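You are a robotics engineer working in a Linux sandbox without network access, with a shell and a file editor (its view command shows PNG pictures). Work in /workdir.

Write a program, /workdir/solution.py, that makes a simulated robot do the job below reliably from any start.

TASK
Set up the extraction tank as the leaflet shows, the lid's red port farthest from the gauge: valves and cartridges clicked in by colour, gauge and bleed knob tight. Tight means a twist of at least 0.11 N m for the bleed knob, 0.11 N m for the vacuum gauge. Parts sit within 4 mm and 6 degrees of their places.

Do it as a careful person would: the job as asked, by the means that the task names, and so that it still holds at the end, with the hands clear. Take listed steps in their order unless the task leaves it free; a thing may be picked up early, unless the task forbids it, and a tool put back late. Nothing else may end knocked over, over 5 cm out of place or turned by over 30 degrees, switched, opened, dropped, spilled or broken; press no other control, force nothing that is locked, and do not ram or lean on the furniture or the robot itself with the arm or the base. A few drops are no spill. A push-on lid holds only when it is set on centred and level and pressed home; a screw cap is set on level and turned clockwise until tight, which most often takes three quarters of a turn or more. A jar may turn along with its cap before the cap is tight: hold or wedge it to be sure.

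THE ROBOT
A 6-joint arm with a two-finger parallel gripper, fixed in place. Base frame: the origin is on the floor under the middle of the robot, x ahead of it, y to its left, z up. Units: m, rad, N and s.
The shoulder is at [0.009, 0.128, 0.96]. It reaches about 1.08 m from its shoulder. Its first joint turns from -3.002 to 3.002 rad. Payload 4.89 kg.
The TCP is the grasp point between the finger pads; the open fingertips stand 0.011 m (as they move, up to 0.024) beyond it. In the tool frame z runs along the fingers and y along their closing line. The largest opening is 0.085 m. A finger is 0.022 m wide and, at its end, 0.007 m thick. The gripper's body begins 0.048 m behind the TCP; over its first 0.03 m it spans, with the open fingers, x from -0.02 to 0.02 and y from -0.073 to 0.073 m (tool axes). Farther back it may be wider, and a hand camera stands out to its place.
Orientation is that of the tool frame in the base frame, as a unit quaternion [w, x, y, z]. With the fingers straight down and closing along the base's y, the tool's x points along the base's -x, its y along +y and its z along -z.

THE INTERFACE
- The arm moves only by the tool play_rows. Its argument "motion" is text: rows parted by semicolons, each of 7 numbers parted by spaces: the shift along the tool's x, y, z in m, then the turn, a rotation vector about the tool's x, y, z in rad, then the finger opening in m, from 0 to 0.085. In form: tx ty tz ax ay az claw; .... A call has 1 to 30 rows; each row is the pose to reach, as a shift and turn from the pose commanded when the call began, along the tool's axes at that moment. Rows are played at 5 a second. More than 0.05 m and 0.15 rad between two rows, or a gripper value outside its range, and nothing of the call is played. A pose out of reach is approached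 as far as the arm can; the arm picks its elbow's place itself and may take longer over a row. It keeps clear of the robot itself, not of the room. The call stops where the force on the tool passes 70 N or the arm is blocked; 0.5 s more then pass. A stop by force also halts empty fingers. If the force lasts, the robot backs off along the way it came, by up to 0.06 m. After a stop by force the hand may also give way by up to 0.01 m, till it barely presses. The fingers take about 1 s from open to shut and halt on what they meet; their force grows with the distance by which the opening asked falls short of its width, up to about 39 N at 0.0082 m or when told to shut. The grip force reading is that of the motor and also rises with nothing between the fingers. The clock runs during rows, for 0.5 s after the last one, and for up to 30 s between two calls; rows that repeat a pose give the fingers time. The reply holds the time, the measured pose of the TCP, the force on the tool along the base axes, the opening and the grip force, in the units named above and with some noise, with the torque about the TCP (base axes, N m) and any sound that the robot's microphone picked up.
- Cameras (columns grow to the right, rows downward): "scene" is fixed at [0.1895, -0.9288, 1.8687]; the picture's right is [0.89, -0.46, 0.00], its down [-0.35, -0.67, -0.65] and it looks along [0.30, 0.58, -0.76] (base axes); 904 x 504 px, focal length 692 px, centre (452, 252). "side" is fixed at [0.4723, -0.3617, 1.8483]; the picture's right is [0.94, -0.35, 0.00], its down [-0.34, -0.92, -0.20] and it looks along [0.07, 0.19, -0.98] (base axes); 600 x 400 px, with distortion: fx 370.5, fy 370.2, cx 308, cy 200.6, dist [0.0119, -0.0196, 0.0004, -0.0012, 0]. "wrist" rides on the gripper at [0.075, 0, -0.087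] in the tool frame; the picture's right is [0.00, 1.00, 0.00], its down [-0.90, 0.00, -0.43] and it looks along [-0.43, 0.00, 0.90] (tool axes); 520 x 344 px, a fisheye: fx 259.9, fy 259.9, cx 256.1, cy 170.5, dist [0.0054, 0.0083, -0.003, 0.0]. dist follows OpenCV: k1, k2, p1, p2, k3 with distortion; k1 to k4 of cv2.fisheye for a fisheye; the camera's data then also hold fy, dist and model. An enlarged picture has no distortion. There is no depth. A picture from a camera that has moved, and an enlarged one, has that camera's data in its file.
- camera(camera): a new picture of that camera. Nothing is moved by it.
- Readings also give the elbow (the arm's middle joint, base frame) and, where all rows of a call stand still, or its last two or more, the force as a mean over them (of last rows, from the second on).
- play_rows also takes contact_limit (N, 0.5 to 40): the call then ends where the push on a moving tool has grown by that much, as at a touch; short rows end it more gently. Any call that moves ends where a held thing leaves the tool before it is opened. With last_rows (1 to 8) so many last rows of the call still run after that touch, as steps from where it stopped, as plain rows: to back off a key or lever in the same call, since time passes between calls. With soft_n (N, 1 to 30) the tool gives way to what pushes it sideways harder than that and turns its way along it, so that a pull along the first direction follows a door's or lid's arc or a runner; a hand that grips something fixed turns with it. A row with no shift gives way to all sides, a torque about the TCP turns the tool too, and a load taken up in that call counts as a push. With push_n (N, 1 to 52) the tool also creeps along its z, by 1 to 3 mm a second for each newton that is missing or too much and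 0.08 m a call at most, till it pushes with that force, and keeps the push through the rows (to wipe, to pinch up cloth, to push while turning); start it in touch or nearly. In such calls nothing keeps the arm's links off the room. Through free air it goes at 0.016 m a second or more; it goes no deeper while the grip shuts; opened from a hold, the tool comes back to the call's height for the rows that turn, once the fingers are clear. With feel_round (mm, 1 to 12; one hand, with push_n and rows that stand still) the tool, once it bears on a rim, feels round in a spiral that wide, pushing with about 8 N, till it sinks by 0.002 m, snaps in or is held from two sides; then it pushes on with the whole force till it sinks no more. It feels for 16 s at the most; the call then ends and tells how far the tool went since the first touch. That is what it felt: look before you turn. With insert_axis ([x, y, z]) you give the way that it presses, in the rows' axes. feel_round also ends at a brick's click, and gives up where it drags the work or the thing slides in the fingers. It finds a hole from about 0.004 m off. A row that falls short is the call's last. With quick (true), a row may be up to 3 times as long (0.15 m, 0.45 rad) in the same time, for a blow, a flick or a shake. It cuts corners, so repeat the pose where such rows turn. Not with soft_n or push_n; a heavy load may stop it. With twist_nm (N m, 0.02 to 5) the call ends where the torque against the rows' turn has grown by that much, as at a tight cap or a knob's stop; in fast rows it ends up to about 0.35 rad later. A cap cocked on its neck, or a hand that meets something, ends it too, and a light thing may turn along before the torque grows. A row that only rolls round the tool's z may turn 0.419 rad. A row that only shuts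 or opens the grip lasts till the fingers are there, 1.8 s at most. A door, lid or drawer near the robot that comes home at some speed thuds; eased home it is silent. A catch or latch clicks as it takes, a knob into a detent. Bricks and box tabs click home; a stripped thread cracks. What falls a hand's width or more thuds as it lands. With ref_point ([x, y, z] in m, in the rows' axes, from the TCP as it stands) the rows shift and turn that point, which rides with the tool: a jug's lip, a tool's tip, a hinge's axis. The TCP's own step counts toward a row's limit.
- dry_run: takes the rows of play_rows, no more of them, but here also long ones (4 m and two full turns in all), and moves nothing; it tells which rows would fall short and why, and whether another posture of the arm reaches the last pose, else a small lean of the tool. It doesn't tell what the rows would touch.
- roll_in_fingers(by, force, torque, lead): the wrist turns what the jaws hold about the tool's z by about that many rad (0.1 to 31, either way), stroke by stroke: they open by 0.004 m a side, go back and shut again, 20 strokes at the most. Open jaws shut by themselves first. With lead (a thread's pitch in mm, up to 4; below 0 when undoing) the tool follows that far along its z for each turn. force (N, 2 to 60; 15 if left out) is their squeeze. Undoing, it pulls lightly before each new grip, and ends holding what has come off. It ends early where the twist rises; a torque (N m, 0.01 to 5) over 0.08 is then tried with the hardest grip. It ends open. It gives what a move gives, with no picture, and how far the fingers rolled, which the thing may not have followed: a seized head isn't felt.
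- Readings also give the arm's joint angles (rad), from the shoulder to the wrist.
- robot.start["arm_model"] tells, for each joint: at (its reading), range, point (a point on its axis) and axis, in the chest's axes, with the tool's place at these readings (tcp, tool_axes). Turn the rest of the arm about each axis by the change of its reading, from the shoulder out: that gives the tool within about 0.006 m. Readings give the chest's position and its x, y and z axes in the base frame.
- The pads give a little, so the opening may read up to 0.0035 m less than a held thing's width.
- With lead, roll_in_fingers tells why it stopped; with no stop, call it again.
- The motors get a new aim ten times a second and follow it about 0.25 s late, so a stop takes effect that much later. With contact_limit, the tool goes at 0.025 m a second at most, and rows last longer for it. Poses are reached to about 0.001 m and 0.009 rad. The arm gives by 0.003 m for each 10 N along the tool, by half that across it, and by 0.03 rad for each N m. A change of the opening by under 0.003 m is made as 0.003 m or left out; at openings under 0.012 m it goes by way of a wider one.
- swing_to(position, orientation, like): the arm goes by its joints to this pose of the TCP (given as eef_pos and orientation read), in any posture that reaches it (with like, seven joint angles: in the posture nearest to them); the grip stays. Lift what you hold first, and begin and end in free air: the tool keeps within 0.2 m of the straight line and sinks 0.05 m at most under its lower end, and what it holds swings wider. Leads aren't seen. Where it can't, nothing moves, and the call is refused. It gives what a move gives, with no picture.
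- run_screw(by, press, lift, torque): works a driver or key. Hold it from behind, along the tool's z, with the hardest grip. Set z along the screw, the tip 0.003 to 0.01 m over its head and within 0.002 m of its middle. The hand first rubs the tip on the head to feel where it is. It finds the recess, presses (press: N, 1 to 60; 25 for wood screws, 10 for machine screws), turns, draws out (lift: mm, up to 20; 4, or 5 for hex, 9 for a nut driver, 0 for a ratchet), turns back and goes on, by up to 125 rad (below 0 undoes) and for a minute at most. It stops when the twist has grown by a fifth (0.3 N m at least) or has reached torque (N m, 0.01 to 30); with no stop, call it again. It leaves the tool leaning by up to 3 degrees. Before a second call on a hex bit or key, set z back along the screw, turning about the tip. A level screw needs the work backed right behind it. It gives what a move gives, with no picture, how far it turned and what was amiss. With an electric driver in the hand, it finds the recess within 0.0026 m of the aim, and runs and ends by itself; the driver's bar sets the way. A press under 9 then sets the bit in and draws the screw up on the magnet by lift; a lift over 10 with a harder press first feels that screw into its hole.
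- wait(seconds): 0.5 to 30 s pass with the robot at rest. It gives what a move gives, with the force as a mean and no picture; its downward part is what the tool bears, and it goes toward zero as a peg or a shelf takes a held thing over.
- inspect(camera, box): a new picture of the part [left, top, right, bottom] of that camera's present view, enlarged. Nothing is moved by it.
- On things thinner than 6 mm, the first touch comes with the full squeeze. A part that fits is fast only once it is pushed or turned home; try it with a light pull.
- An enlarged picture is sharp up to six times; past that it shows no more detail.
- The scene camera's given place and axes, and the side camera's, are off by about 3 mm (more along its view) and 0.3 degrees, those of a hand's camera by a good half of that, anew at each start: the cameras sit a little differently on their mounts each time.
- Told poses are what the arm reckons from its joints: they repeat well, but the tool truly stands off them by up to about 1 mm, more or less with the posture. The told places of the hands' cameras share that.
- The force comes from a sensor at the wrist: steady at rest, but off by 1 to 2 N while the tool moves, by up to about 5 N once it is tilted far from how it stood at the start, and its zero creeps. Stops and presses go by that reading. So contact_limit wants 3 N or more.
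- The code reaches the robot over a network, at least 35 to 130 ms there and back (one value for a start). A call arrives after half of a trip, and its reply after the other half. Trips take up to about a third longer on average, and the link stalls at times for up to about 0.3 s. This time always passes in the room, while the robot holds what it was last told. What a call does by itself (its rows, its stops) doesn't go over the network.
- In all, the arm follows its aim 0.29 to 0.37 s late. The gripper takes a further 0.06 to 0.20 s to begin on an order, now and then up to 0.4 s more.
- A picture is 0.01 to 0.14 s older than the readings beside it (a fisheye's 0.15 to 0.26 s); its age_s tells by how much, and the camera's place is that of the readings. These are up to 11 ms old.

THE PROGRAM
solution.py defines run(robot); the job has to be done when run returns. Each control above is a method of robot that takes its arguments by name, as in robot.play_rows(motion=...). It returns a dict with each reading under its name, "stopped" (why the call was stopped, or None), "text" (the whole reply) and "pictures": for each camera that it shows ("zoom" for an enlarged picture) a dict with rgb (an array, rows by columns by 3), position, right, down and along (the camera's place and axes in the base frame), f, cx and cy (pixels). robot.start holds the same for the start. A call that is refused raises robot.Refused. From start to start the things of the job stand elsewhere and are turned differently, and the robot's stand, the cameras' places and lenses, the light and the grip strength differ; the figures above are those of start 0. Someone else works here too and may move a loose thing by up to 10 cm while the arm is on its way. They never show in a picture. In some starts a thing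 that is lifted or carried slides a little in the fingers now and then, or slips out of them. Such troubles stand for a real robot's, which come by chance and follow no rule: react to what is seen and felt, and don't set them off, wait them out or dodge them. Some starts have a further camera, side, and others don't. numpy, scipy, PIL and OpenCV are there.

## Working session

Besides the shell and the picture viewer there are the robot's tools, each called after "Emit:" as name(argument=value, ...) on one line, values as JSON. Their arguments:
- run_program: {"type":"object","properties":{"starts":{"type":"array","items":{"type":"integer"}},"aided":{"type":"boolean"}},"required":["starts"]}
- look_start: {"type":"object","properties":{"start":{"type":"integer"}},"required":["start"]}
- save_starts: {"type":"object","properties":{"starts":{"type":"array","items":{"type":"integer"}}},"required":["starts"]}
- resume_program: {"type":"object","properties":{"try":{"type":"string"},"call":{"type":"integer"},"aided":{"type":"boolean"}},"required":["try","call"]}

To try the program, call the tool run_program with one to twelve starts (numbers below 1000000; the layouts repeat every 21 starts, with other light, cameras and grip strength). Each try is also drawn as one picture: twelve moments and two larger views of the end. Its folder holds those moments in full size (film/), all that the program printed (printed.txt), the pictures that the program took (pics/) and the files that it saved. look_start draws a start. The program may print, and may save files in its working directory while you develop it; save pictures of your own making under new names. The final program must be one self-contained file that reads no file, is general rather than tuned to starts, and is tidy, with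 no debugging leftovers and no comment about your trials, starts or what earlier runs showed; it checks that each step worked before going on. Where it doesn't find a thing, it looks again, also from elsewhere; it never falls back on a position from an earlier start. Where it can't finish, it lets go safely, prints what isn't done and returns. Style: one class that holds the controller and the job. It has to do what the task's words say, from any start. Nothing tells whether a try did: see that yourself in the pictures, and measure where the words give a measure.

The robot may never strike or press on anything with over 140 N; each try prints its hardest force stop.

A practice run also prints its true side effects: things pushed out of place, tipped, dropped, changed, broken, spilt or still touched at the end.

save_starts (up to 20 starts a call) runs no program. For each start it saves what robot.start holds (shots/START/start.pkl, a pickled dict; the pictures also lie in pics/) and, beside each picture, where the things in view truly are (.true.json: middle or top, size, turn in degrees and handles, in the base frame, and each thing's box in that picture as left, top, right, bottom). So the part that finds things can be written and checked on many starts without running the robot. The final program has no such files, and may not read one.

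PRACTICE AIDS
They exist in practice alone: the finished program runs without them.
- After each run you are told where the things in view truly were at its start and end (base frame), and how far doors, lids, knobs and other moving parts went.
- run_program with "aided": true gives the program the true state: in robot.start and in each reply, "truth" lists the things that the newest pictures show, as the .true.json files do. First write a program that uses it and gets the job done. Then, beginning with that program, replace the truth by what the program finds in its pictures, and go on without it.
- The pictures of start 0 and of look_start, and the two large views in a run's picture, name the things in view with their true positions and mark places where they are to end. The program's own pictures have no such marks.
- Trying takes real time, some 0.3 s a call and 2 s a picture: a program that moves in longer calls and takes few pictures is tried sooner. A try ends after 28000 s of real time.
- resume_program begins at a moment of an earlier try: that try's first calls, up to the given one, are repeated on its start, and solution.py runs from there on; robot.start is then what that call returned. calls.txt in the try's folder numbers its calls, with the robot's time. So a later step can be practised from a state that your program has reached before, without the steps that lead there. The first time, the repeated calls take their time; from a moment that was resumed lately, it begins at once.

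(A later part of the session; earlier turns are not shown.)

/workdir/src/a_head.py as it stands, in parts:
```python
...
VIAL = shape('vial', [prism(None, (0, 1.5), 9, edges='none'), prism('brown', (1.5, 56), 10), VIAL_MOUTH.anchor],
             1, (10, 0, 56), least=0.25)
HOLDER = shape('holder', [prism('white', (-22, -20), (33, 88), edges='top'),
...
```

```bash
cd /workdir && cat src/b_vision.py
```

```text
# ---------------------------------------------------------------- pictures

def ramp(values, low, high):
    return np.clip((values - low) / (high - low), 0, 1)


def surface_maps(rgb, pixel):
    """For each of SURFACES, how much each pixel looks like it, from -1 to 1; pixel is a pixel's size."""
    hue, saturation, value = cv2.split(cv2.cvtColor(cv2.GaussianBlur(rgb, (0, 0), 0.6), cv2.COLOR_RGB2HSV))

    def tint(middle, spread, least):
        off = np.abs((hue - middle + 180) % 360 - 180)
        return ramp(off, spread + 3, spread - 3) * ramp(saturation, least - 0.1, least + 0.1) * ramp(value, 0.06, 0.14)

    reach = int(0.03 / pixel) | 1
    around = cv2.morphologyEx(value, cv2.MORPH_CLOSE, np.ones((reach, reach), np.uint8))
    pale = ramp(saturation, 0.26, 0.14)
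    maps = dict(red=tint(357, 14, 0.45), yellow=tint(54, 13, 0.45), green=tint(125, 32, 0.4),
                blue=tint(225, 17, 0.5), brass=tint(58, 28, 0.38), brown=0.35 + 0.65 * tint(19, 13, 0.35),
                black=ramp(value, 0.42, 0.26) * ramp(saturation * value, 0.085, 0.05),
                white=pale * ramp(value, 0.35, 0.55), mat=tint(186, 20, 0.25),
                hole=ramp(value / (around + 0.01), 0.9, 0.75) * ramp(saturation, 0.45, 0.3),
                grey=ramp(saturation, 0.33, 0.2))
    return np.array([2 * maps[name] - 1 for name in SURFACES], np.float32)


def make_view(picture, distance):
    """A picture without distortion, made ready for matching things about that far away."""
    rgb = picture['rgb'].astype(np.float32) / 255
    camera = frame(picture['position'], np.array([picture['right'], picture['down'], picture['along']]).T)
    maps = surface_maps(rgb, distance / picture['f'])
    return Record(rgb=rgb, told=camera, camera=camera, f=picture['f'], pixel=distance / picture['f'],
                  centre=np.array([picture['cx'], picture['cy']]) - 0.5, clear=np.ones(rgb.shape[:2], np.uint8),
                  lab=cv2.GaussianBlur(cv2.cvtColor(rgb, cv2.COLOR_RGB2Lab), (0, 0), 0.8),
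                  maps=maps, vivid=maps[:SURFACES.index('white')].max(0) > 0.2)


def project(view, points):
    local = (points - view.camera[:3, 3]) @ view.camera[:3, :3]
    return view.centre + view.f * local[..., :2] / np.maximum(local[..., 2:], 0.01)


def sample(image, pixels):
    """The image's values at a two-dimensional array of pixel positions; zero outside it."""
    return cv2.remap(image, pixels.astype(np.float32), None, cv2.INTER_LINEAR)


def fill_hull(image, pixels, value):
    cv2.fillConvexPoly(image, cv2.convexHull(np.clip(pixels * 16, -1e5, 1e5).astype(np.int32)), value, shift=4)


def blank(view, mask, model, pose):
    """Clears the pixels of a thing in a mask."""
    for part in model.prisms:
        if part.colour != 'glass':
            fill_hull(mask, project(view, apply(pose, part.corners)), 0)


def claim_pixels(view, model, pose):
    """Marks the pixels of a thing as explained, but for those of coloured things lying on its white parts."""
    for part in model.prisms:
        if part.colour != 'glass':
            covered = np.zeros_like(view.clear)
            fill_hull(covered, project(view, apply(pose, part.corners)), 1)
            view.unclaimed[(covered > 0) & ~(view.vivid & (model.flat and part.colour in ('white', None)))] = 0


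def share_in_view(view, model, pose):
    return sample(view.clear, project(view, apply(pose, model.corners))[None]).mean()


def colour_match(model, pose, views):
    """The area over which the views agree with the shape's colours less that where they don't,
    and that as a share of all that is seen of it. White counts less, as many things are white."""
    agreed = seen = anchor_seen = anchor_whole = 0.0
    anchor_label = SURFACES.index(model.anchor.colour) + 1
    for view in views:
        pixels = project(view, apply(pose, model.corners))
        low = np.maximum(pixels.min(0), 0).astype(int)
        high = np.minimum(pixels.max(0) + 2, view.clear.shape[::-1]).astype(int)
        if (high <= low).any():
            continue
        window = np.s_[low[1]:high[1], low[0]:high[0]]
        eye = (view.camera[:3, 3] - pose[:3, 3]) @ pose[:3, 2]
        outlines = np.split(pixels - low, np.cumsum([len(part.corners) for part in model.prisms])[:-1])
        labels = np.zeros((high - low)[::-1], np.uint8)
        for part, outline in sorted(zip(model.prisms, outlines),
                                    key=lambda pair: -max(pair[0].low - eye, eye - pair[0].high)):
            if part.colour != 'glass' and (part.high > part.low or eye > part.high):
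                fill_hull(labels, outline, SURFACES.index(part.colour) + 1 if part.colour else 0)
        anchor_whole += np.count_nonzero(labels * view.clear[window] == anchor_label)
        labels *= view.unclaimed[window]
        anchor_seen += np.count_nonzero(labels == anchor_label)
        area = (np.linalg.norm(apply(pose, model.middle) - view.camera[:3, 3]) / view.f) ** 2
        for colour in {part.colour for part in model.prisms} & set(SURFACES):
            index = SURFACES.index(colour)
            values = view.maps[index][window][labels == index + 1]
            weight = area * (1.0 if colour != 'white' else 0.7 if model.kind == 'gauge' else 0.25)
            agreed += weight * values.sum()
            seen += weight * len(values)
    return agreed, agreed / (seen + 1e-9) * (1 if model.flat else ramp(anchor_seen / (anchor_whole + 1), 0.1, 0.35))


def climb(score, pose, pivot, steps, rounds=3):
    """Moves a pose to where a score is highest, by ever smaller steps along and about its own axes."""
    best = score(pose)
    moves = [move for move in np.diag(steps) if move.any()]
    for scale in 0.5 ** np.arange(rounds):
        for _ in range(12):
            before = best
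            for move in moves:
                for sign in (scale, -scale):
                    trial = nudged(pose, sign * move, pivot)
                    if (value := score(trial)) > best:
                        best, pose = value, trial
                        break
            if best == before:
                break
    return pose


def fit_colours(model, pose, views, steps, rounds=3):
    """Moves a pose to where the shape's colours match best."""
    pivot = model.middle if model.flat else anchor_point(model)
    return climb(lambda trial: colour_match(model, trial, views)[0], pose, pivot, steps, rounds)


def fit_rim(pose, views, reach):
    """Fits the tank's pose to the outline of its glass rim and block, which are paler than the mat.

    Gives the pose and the share of the outline in view that shows so.
    """
    edges = visible_edges(RIM, Z, 3 * MM)
    edges = edges[np.abs(edges[:, 1] + RIM.anchor.half[1]) > MM]
    points, outward = edges[:, :3], np.cross(Z, edges[:, 3:])
    chromas = [np.linalg.norm(view.lab[..., 1:], axis=2) + 3 for view in views]

    def contrasts(trial, gaps, shifts=np.zeros(1)):
        """How much paler it is inside than outside each point, shifted across its edge, and how often it is seen."""
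        total = count = 0
        middles = points + shifts[:, None, None] * np.abs(outward)
        for (view, chroma), gap in itertools.product(zip(views, chromas), gaps):
            outside, inside = (project(view, apply(trial, middles + side * MM * outward)) for side in (gap, -gap))
            seen = np.sum((apply(inverse(trial), view.camera[:3, 3]) - points) * outward, 1) < 0.004
            seen = seen * sample(view.inner, outside) * sample(view.inner, inside)
            total += seen * np.clip(1 - sample(chroma, inside) / (sample(chroma, outside) + 1e-6), -0.3, 0.3)
            count += seen
        return total, count

    shifts = np.arange(-reach, reach, MM)
    trials = []
    for angle in np.arange(-6 * reach, 6 * reach, 0.008):
        turned = pose @ frame(turn=angle * Z)
        sums = contrasts(turned, (1, 2.5, 4.5), shifts)[0] @ np.abs(outward[:, :2])
        trials.append((sums.max(0).sum(), turned @ frame(np.r_[shifts[sums.argmax(0)], 0])))
    pose = climb(lambda trial: contrasts(trial, (0.3, 0.6))[0].sum(), max(trials, key=lambda pair: pair[0])[1],
                 RIM.middle, [0.5 * MM, 0.5 * MM, 0, 0, 0, 0.004], 4)
    total, count = contrasts(pose, (1,))
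    return pose, total.sum() / (0.3 * count.sum() + 1)


def anchor_point(model):
    return np.r_[model.anchor.at, (model.anchor.low + model.anchor.high) / 2]


def measure_edges(model, pose, view, reach):
    """Looks for the shape's edges within reach of where the pose puts them.

    Gives the edge points, the edges' normals in the picture, how far along these the edges
    were found in pixels, and how distinct they were.
    """
    eye = apply(inverse(pose), view.camera[:3, 3])
    pixel = np.linalg.norm(eye - model.middle) / view.f
    edges = visible_edges(model, eye, max(0.8 * MM, 4 * pixel))
    points = apply(pose, edges[:, :3])
    pixels = project(view, points)
    usable = sample(view.inner, pixels[None])[0] > 0
    points, pixels, edges = points[usable], pixels[usable], edges[usable]
    if not len(points):
        return points, pixels, np.zeros(0), np.zeros(0)
    along = unit(project(view, points + 1e-4 * edges[:, 3:] @ pose[:3, :3].T) - pixels)
    normals = np.c_[-along[:, 1], along[:, 0]]
    span = max(2.0, reach / pixel)
    offsets = np.arange(-np.ceil(span) - 1, np.ceil(span) + 1.1, 0.5)
    lines = pixels[:, None] + normals[:, None] * offsets[:, None]
    profile = sum(sample(view.lab, lines + shift * along[:, None]) for shift in (-1.5, 0, 1.5)) / 3
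    slope = np.linalg.norm((profile[:, 2:] - profile[:, :-2]) * (0.7, 1, 1), axis=2)
    left, middle, right = slope[:, :-2], slope[:, 1:-1], slope[:, 2:]
    peaks = np.sqrt(middle) * (middle >= left) * (middle >= right) * np.exp(-(offsets[2:-2] / span) ** 2)
    best = np.arange(len(points)), peaks.argmax(1)
    fine = (right - left)[best] / (4 * np.maximum((2 * middle - left - right)[best], 1e-6))
    strength = ramp(middle[best], 0.6, 3.0) * (peaks[best] > 0)
    return points, normals, offsets[2:-2][best[1]] + np.clip(fine, -0.5, 0.5), strength


def edge_equations(model, pose, view, reach):
    """Weighted linear equations for a nudge of the pose (6 columns) and of the camera (6 more),
    scaled to the error that an edge may well have."""
    points, normals, offsets, strength = measure_edges(model, pose, view, reach)
    local = apply(inverse(view.camera), points)
    gradient = view.f / local[:, 2:] * np.c_[normals, -np.sum(normals * local[:, :2], 1) / local[:, 2]]
    own = gradient @ view.camera[:3, :3].T @ pose[:3, :3]
    arm = apply(inverse(pose), points) - model.middle
    matrix = np.hstack([own, np.cross(arm, own), -gradient, -np.cross(local, gradient)])
    error = np.maximum(0.7, 0.4 * reach * view.f / local[:, 2])
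    return matrix / error[:, None], offsets / error, strength * min(0.5, 100 / (len(points) + 1))


def robust_step(matrix, offsets, strength, drift, spread):
    """Solves edge equations, distrusting large offsets, with the total drift kept within spread."""
    step = np.zeros(len(spread))
    for width in (3, 2, 1, 1):
        weights = strength / (1 + ((offsets - matrix @ step) / width) ** 2) ** 2
        step = np.linalg.solve(matrix.T @ (matrix * weights[:, None]) + np.diag(spread ** -2.0),
                               matrix.T @ (weights * offsets) - drift / spread ** 2)
    return step


def fit_edges(model, pose, views, spread, reaches=(2.0, 1.2, 0.8, 0.5, 0.4)):
    """Fits a pose to the edges in the views; spread is how far it may be off along and about its axes."""
    drift = np.zeros(6)
    for reach in reaches:
        matrix, offsets, strength = map(np.concatenate, zip(*[
            edge_equations(model, pose, view, reach * MM) for view in views]))
        step = robust_step(matrix[:, :6], offsets, strength, drift, np.array(spread))
        pose, drift = nudged(pose, step, model.middle), drift + step
    return pose


def fit_camera(things, views, correction, reaches):
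    """Fits the poses of level things and the hand camera's place on its mount together.

    Gives the new correction of the camera's told place, and sets the views' cameras by it.
    """
    spread = np.r_[np.tile([0.005, 0.005, 0.005, 1e-4, 1e-4, 0.05], len(things)), [0.002] * 3, [0.003] * 3]
    for reach in reaches:
        for view in views:
            view.camera = view.told @ correction
        rows = []
        for (index, thing), view in itertools.product(enumerate(things), views):
            matrix, offsets, strength = edge_equations(thing.model, thing.pose, view, reach * MM)
            own = np.kron(np.eye(len(things))[index], matrix[:, :6])
            rows.append((np.hstack([own, matrix[:, 6:]]), offsets, strength))
        drift = np.r_[np.zeros(6 * len(things)), correction[:3, 3], rotation_vector(correction)]
        steps = robust_step(*map(np.concatenate, zip(*rows)), drift, spread).reshape(-1, 6)
        for thing, step in zip(things, steps):
            thing.pose = nudged(thing.pose, step, thing.model.middle)
        correction = correction @ frame(steps[-1, :3], steps[-1, 3:])
    return correction


def edge_match(model, pose, views):
    """The share of the shape's visible edges that the views show."""
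    found = []
    for view in views:
        _, _, offsets, strength = measure_edges(model, pose, view, 0.5 * MM)
        found.append(strength * (np.abs(offsets) < max(0.9, 0.35 * MM / view.pixel)))
    found = np.concatenate(found)
    return found.mean() if len(found) else 0.0


def spots(model, views, region, count):
    """The places where the views best agree on a patch of the colour and size of the shape's anchor.

    region is the mat's pose and two opposite corners of a rectangle in its plane.
    """
    origin, low, high = region
    cell = 2.5 * MM
    levels = np.arange(0.008, 0.035, 0.005) if model.flat else np.arange(0, 0.066, 0.006)
    grid = level_grid(low, high, cell)
    radii = np.hypot(*np.mgrid[-12:13, -12:13]) * cell / model.anchor.radius
    is_ring = model.kind == 'gauge'
    kernel = np.exp(-((radii - 0.85) / 0.15) ** 2 if is_ring else -2 * radii ** 2)
    images = []
    for view in views:
        image = np.maximum(view.maps[SURFACES.index(model.anchor.colour)], 0) * view.unclaimed
        image = cv2.blur(cv2.dilate(image, np.ones((5, 5))) if is_ring else image, (3, 3))
        images.append(np.dstack([image, view.unclaimed.astype(np.float32)]))
    volume = []
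    for level in levels:
        points = apply(origin, grid + level * Z)
        seen = sum(sample(image, project(view, points)) for view, image in zip(views, images))
        volume.append(cv2.filter2D(seen[..., 0] / np.maximum(seen[..., 1] + 0.2, 2), -1, kernel / kernel.sum()))
    volume = np.array(volume)
    places = []
    while len(places) < count and volume.max() > 0.12:
        k, i, j = np.unravel_index(volume.argmax(), volume.shape)
        places.append(apply(origin, grid[i, j] + levels[k] * Z))
        volume[:, np.linalg.norm(grid - grid[i, j], axis=2) < 1.2 * model.anchor.radius + 6 * MM] = 0
    return places


def guesses_at(model, place):
    """The poses, coarsely, in which a thing may be when its anchor was spotted at a place."""
    if model.flat:
        return [frame(place, angle * Z) @ frame(-anchor_point(model)) for angle in np.radians(np.arange(0, 360, 7.5))]
    turns = [frame(turn=angle * Z) @ frame(turn=tip * Y)
             for tip, step in ((np.pi / 2, 22.5), (np.pi / 4, 45)) for angle in np.radians(np.arange(0, 360, step))]
    poses = [frame(place) @ turn @ frame(-anchor_point(model)) for turn in turns + [frame(), frame(turn=np.pi * Y)]]
    return poses + [raised(pose, share * (model.anchor.low - model.anchor.high))
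                    for pose in poses[-2:] for share in (0.25, 0.5)]


def is_standing(pose):
    return abs(pose[2, 2]) > np.cos(0.35)


def stood_up(model, pose):
    """A thing's pose with its z set exactly vertical."""
    turn = frame(turn=heading(pose) * Z) @ frame(turn=np.pi * X * (pose[2, 2] < 0))
    return frame(apply(pose, anchor_point(model))) @ turn @ frame(-anchor_point(model))


def best_views(model, pose, views, count=4):
    """The views that show a thing from nearest by."""
    showing = [view for view in views if share_in_view(view, model, pose) > 0.6]
    return sorted(showing, key=lambda view: np.linalg.norm(view.camera[:3, 3] - pose[:3, 3]))[:count]


def match(model, pose, views):
    """How well the views show a shape at a pose, from 0 to 1."""
    return (max(colour_match(model, pose, views)[1], 0) + edge_match(model, pose, views)) / 2


def fit(model, pose, views, may_tilt):
    """Fits a pose by colours and then by edges; gives it with how well it matches."""
    tilt = 0.16 * may_tilt + 1e-4
    if model.flat:
        steps, spread = [3 * MM, 3 * MM, 4 * MM, 0, 0, 0.04], [0.01, 0.01, 0.01, tilt, tilt, 0.1]
    else:
        steps, spread = [2.5 * MM, 2.5 * MM, 3 * MM, *[0.16 * may_tilt] * 2, 0], [0.003, 0.003, 0.003, tilt, tilt, 1e-4]
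    pose = fit_colours(model, pose, views, steps)
    pose = fit_edges(model, pose, views, spread, (5, 4, 3, 3, 2, 2) if model.flat else (3, 2.5))
    pose = fit_edges(model, pose, views, spread)
    return pose, match(model, pose, views)


def settle(model, pose, views):
    """Fits a roughly known pose of a thing at rest, taking it to stand straight unless it clearly doesn't."""
    if not is_standing(pose):
        leaning = fit(model, pose, views, True)
        if not is_standing(leaning[0]):
            return leaning
        pose = leaning[0]
    straight = fit(model, stood_up(model, pose), views, False)
    if model.kind == 'tank':
        return straight
    leaning = fit(model, pose if model.flat else straight[0], views, True)
    return leaning if leaning[1] > straight[1] + 0.05 else straight


def fit_held(model, pose, views):
    """Fits the pose of a thing that may have slid in the fingers, which close along its y if it is round."""
    if model.flat:
        return fit_edges(model, pose, views, [0.002, 0.002, 0.002, 0.05, 0.05, 0.05], (3, 2, 1.2, 0.8, 0.5, 0.3))
    fits = [fit_edges(model, pose @ frame((x * MM, 0, z * MM)), views, [7e-4, 2e-4, 8e-4, 0.003, 0.01, 1e-4],
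                      (1.5, 1, 0.6, 0.4)) for x in (0, -2.5, 2.5) for z in (0, -4, 4)]
    return max(fits, key=lambda trial: match(model, trial, views)
               - 25 * np.linalg.norm(apply(trial, model.middle) - apply(pose, model.middle)))


def mouth_up(pose, views):
    """A vial's pose, or else the vial end for end, whichever puts its mouth where the views show a lip."""
    def evidence(trial):
        facing = [view for view in views if unit(apply(inverse(trial), view.camera[:3, 3]) - VIAL_MOUTH.middle)[2] > 0.4]
        return edge_match(VIAL_MOUTH, trial, facing) - (0.2 if is_standing(trial) else 0.3) if facing else 0.0

    poses = [settle(VIAL, nudged(pose, np.r_[0, 0, 0, turn * X], VIAL.middle), views)[0] for turn in (0, np.pi)]
    log('mouth', [round(float(evidence(p)), 2) for p in poses])
    return max(poses, key=evidence)


def oddness(model, pose, mat):
    """How much a pose speaks against itself: upside down, floating, or sunk into the bench or a stand."""
    local = inverse(mat) @ pose
    foot = apply(local, model.corners)[:, 2].min()
    body = apply(local, model.anchor.corners)
    sunk = 0 if is_standing(pose) else min(prism_distance(stand, body).min() for stand in MAT.prisms[1:])
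    return (0.12 * (pose[2, 2] < -0.94) + 0.2 * ramp(sunk, -0.002, -0.006)
            + 0.3 * (ramp(foot, -0.011, -0.03) + ramp(foot, 0.016, 0.04)))


def search(model, views, region, known=()):
    """The pose, clear of known things, at which a shape best matches the views within a region
    of the bench, and how well it does."""
    guesses = []
    for place in spots(model, views, region, {'holder': 20, 'gauge': 12}.get(model.kind, 7)):
        near = sorted(views, key=lambda view: np.linalg.norm(view.camera[:3, 3] - place))
        near = [view for view in near if sample(view.clear, project(view, place)[None, None])[0, 0]][:4]
        scored = sorted(((colour_match(model, pose, near)[0] / max(len(near), 2), pose)
                         for pose in guesses_at(model, place)), key=lambda pair: -pair[0])
        guesses += scored[:1] + [pair for pair in scored if pair[1][2, 2] > 0.99 and pair is not scored[0]][:1]

    def judged(pose):
        if len(near := best_views(model, pose, views)) < 2:
            return None, 0.0
        pose, quality = settle(model, pose, near)
        if any(overlap(model, pose, *other) for other in known):
            return None, 0.0
        return pose, quality - oddness(model, pose, region[0])

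    guesses = sorted(guesses, key=lambda pair: -pair[0])[:24 if model.kind == 'gauge' else 7]
    results = [judged(pose) for _, pose in guesses]
    pose, quality = max([(None, 0.0)] + results, key=lambda pair: pair[1])
    if pose is None or model.flat:
        return pose, quality
    turns = [np.pi * X] if is_standing(pose) else [pose[2, :3] * quarter * np.pi / 2 for quarter in (1, 2, 3)]
    results = [judged(nudged(pose, np.r_[0, 0, 0, turn], anchor_point(model))) for turn in turns]
    return max([(pose, quality)] + results, key=lambda pair: pair[1])


def overlap(first, first_pose, second, second_pose):
    """Whether two shapes would stand in one another."""
    def inside(model, pose, point):
        return min(prism_distance(part, apply(inverse(pose), point)) for part in model.prisms) < 3 * MM

    return (inside(first, first_pose, apply(second_pose, anchor_point(second)))
            or inside(second, second_pose, apply(first_pose, anchor_point(first))))


def identify(things, views, regions, known):
    """Searches some regions for things, the most distinct first, each claiming its pixels."""
    found = {}
    while things:
        distinct = [thing for thing in things if found.get(id(thing.model), (None, 0))[1] > 0.65]
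        for thing in distinct or things:
            if id(thing.model) not in found:
                found[id(thing.model)] = max((search(thing.model, views, region, known) for region in regions),
                                             key=lambda pair: pair[1])
        thing = max(distinct or things, key=lambda thing: found[id(thing.model)][1] - thing.model.least)
        pose, quality = found.pop(id(thing.model))
        if quality < thing.model.least:
            return
        thing.pose, known = pose, known + [(thing.model, pose)]
        for view in views:
            claim_pixels(view, thing.model, pose)
        things = [other for other in things if other is not thing]
        found = {id(other.model): rival for other in things if (rival := found.get(id(other.model)))
                 and rival[1] > 0.65 and not overlap(thing.model, pose, other.model, rival[0])}
```

```bash
cd /workdir && cat dev/build.py dev/notes.py dev/tl.sh; ls dev runs
```

```text
"""build.py [extra.py ...] [resume=runs/X/cpNNNN.state] [stop=name]"""
import sys,glob,base64
s=''.join(open(f).read() for f in sorted(glob.glob('/workdir/src/*.py')))
opts=dict(a.split('=',1) for a in sys.argv[1:] if '=' in a)
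extras=[a for a in sys.argv[1:] if '=' not in a]
if extras:
    s+='\n\nRESUME = %r\nSTOP = %r\n'%(base64.b64encode(open(opts['resume'],'rb').read()).decode() if 'resume' in opts else None, opts.get('stop'))
for extra in extras: s+='\n\n'+open(extra).read()
open('/workdir/solution.py','w').write(s)
compile(s,'solution.py','exec')
import json, os, pickle, base64, zlib
_count = [0]
_calls = [0]
def _tname(n):
    if n.startswith('vial ') and n != 'vial holder': return 'collecting vial'
    return {'lid': 'tank lid'}.get(n, n.replace(' valve', ' flow valve'))
_STD = ('clock', 'eef_pos', 'orientation', 'ft_force', 'mean force', 'torque', 'width', 'grip_force', 'joint', 'elbow', 'chest', 'stopped in', 'stops so far')
def _note(self, what, thing=None, pose=None, quality=None, views=(), before=None):
    out = f"[{self.reply.get('clock', 0):.0f}|{_calls[0]}] {what} {thing.name if thing else ''}"
    if pose is not None:
        c = apply(pose, thing.model.middle)
        out += f' at {(c * 1e3).round(1)} tilt {np.degrees(lean(pose)):.1f} q {quality:.2f}'
        if before is not None:
            d = inverse(before) @ pose
            out += f' moved {((apply(d, thing.model.middle) - thing.model.middle) * 1e3).round(1)} {np.degrees(rotation_vector(d)).round(1)}'
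        T = [t for t in (getattr(self, 'truth', None) or []) if t['name'] == _tname(thing.name)]
        if T:
            t = min(T, key=lambda t: np.linalg.norm(c - t['centre']))
            out += f" | err {((c - t['centre']) * 1e3).round(1)} tilt {t.get('tilt')}"
    elif not views:
        r = self.reply
        out += f" tcp {(self.tool[:3, 3] * 1e3).round(1)} w {self.width * 1e3:.1f} F {self.force.round(1)} T {r['torque']} {(r['stopped'] or '')[8:60]} "
        out += ' / '.join(l for l in r['text'].split('\n') if not l.startswith(_STD))[:300]
    if views:
        ims = []
        for v in views:
            im = (v.rgb * 255).astype(np.uint8)
            if pose is not None:
                e = visible_edges(thing.model, apply(inverse(pose), v.camera[:3, 3]), 5 * v.pixel)
                for p in project(v, apply(pose, e[:, :3])):
                    cv2.circle(im, tuple(int(x) for x in np.round(p)), 1, (255, 0, 255), -1)
            ims.append(cv2.resize(im, (520, 520)))
        _count[0] += 1
        name = f"n{_count[0]:03d}_{what.split()[0]}_{thing.name.replace(' ', '') if thing else ''}"
        cv2.imwrite(name + '.jpg', np.hstack(ims)[..., ::-1])
        if KEEP_VIEWS:
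            pickle.dump(dict(pose=pose, before=before, name=thing and thing.name, mat=self.mat, tank=self.tank.pose, truth=getattr(self, 'truth', None),
                             things={n: (t.pose, t.placed) for n, t in self.things.items()},
                             views=[dict(jpg=cv2.imencode('.jpg', (v.rgb * 255).round().astype(np.uint8), [1, 97])[1], told=v.camera, f=v.f, centre=v.centre, pixel=v.pixel, clear=zlib.compress(v.clear.tobytes()), tool=v.tool, unclaimed=zlib.compress(v.unclaimed.tobytes())) for v in views]), open(name + '.pkl', 'wb'))
        out += f' ({_count[0]})'
    LOG.write(out + '\n'); LOG.flush()
KEEP_VIEWS = True
LOG = open('log.txt', 'w')
def log(*a):
    LOG.write(' '.join(str(x) for x in a) + '\n'); LOG.flush()
TankSetup.note = _note
class _Spy:
    def __init__(self, robot, job): self.__dict__.update(_r=robot, _j=job)
    def __getattr__(self, name):
        f = getattr(self._r, name)
        if not callable(f) or name == 'Refused': return f
        def call(**k):
            r = f(**k)
            _calls[0] += 1
            if r.get('truth'): self._j.truth = r['truth']
            extra = [l for l in r['text'].split('\n') if 'sound' in l or 'heard' in l or 'left the tool' in l or 'short' in l or 'blocked' in l or 'passed' in l or 'feel_round' in k and ('went' in l or 'stopped in' in l)]
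            if extra: log(f'    call {_calls[0]} {name}:', ' / '.join(extra)[:250])
            return r
        return call
def _save(self, tag):
    state = {k: v for k, v in self.__dict__.items() if k not in ('robot', 'things', 'tank', 'lid', 'holder', 'reply', 'lens', 'truth', 'held')}
    state['lens'] = {k: (v if k != 'rgb' else np.zeros(v.shape[:2] + (0,))) for k, v in self.lens.items()}
    state['_things'] = {n: {k: v for k, v in vars(t).items() if k != 'model'} for n, t in self.things.items()}
    state['_calls'] = _calls[0]
    pickle.dump(state, open(f'cp{_calls[0]:04d}.state', 'wb'))
    log(f'== checkpoint {_calls[0]} {tag}')
_init = TankSetup.__init__
def _new_init(self, robot):
    global RESUME
    if not robot.start.get('clock'): RESUME = None
    if RESUME:
        TankSetup.learn_arm = lambda self: None
    _init(self, robot); self.robot = _Spy(robot, self)
    if RESUME:
        state = pickle.loads(base64.b64decode(RESUME))
        for n, d in state.pop('_things').items(): vars(self.things[n]).update(d)
        _calls[0] = state.pop('_calls')
        self.__dict__.update(state)
TankSetup.__init__ = _new_init
_attempt = TankSetup.do_step
def _new_attempt(self, thing):
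    _save(self, f'before {thing.name}')
    if STOP and thing.name.startswith(STOP): raise SystemExit
    if thing.troubles >= MAX_TROUBLES: raise SystemExit
    return _attempt(self, thing)
TankSetup.do_step = _new_attempt
MAX_TROUBLES = 5
#!/bin/bash
# tl.sh RUN from to : compact log lines between two call numbers
awk -v a=$2 -v b=$3 '{ if (match($0,/^\[[0-9]+\|([0-9]+)\]/)) { s=substr($0,RSTART,RLENGTH); sub(/^\[[0-9]+\|/,"",s); sub(/\]/,"",s); c=s+0 } if (c>=a && c<=b) print }' /workdir/runs/$1/log.txt | sed -E 's/ T \[[^]]*\]//; s/in row [0-9]+: the force on the tool changed by as much.*/touch/; s/  +/ /g; s/\[ /[/g; s/ \]/]/g; s/np.float64//g' | grep -Ev "${4:-^$}" | cut -c1-${W:-190}
dev:
base.py
both.sh
build.py
cal0.pkl
cal1.pkl
cal10.pkl
cal14.pkl
cal15.pkl
cal17.pkl
cal2.pkl
cal3.pkl
cal5.npy
cal5.pkl
cal7.pkl
collect.py
crops.py
dbg.py
lg.sh
m1.py
m2.py
m3.py
m4.py
m5.py
mats.pkl
meas.py
mont.py
notes.py
nv.py
poses1.pkl
t_bear.py
t_cal.py
t_det.py
t_inhand.py
t_inhand2.py
t_mat.py
t_mat2.py
t_plan.py
t_rand.py
t_range.py
t_tilt.py
t_truth.py
t_vial.py
tl.sh
views.py
x1.py
x2.py
x3.py

runs:
002_start2
003_start2
004_start0
005_start0
006_start2
007_start2
007_start6
008_start6
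009_start1
009_start14
010_start0
010_start1
010_start10
010_start14
010_start15
010_start17
010_start2
010_start3
010_start5
010_start7
011_start2
012_start2
013_start2
014_start2
015_start2
016_start2
017_start2
018_start2
019_start0
020_start0
021_start0
022_start0
023_start0
024_start0
025_start0
026_start1
026_start12
026_start14
026_start15
026_start17
026_start2
026_start3
026_start4
026_start5
026_start7
```

```bash
cd /workdir && sed -i 's/1, (10, 0, 56), least=0.25)/1, (10, 0, 56), least=0.22)/' src/a_head.py && python3 dev/build.py dev/notes.py && (python3 -m pyflakes solution.py 2>&1 | head); wc -l solution.py
```

```text
python3.13: No module named pyflakes
1842 solution.py
```

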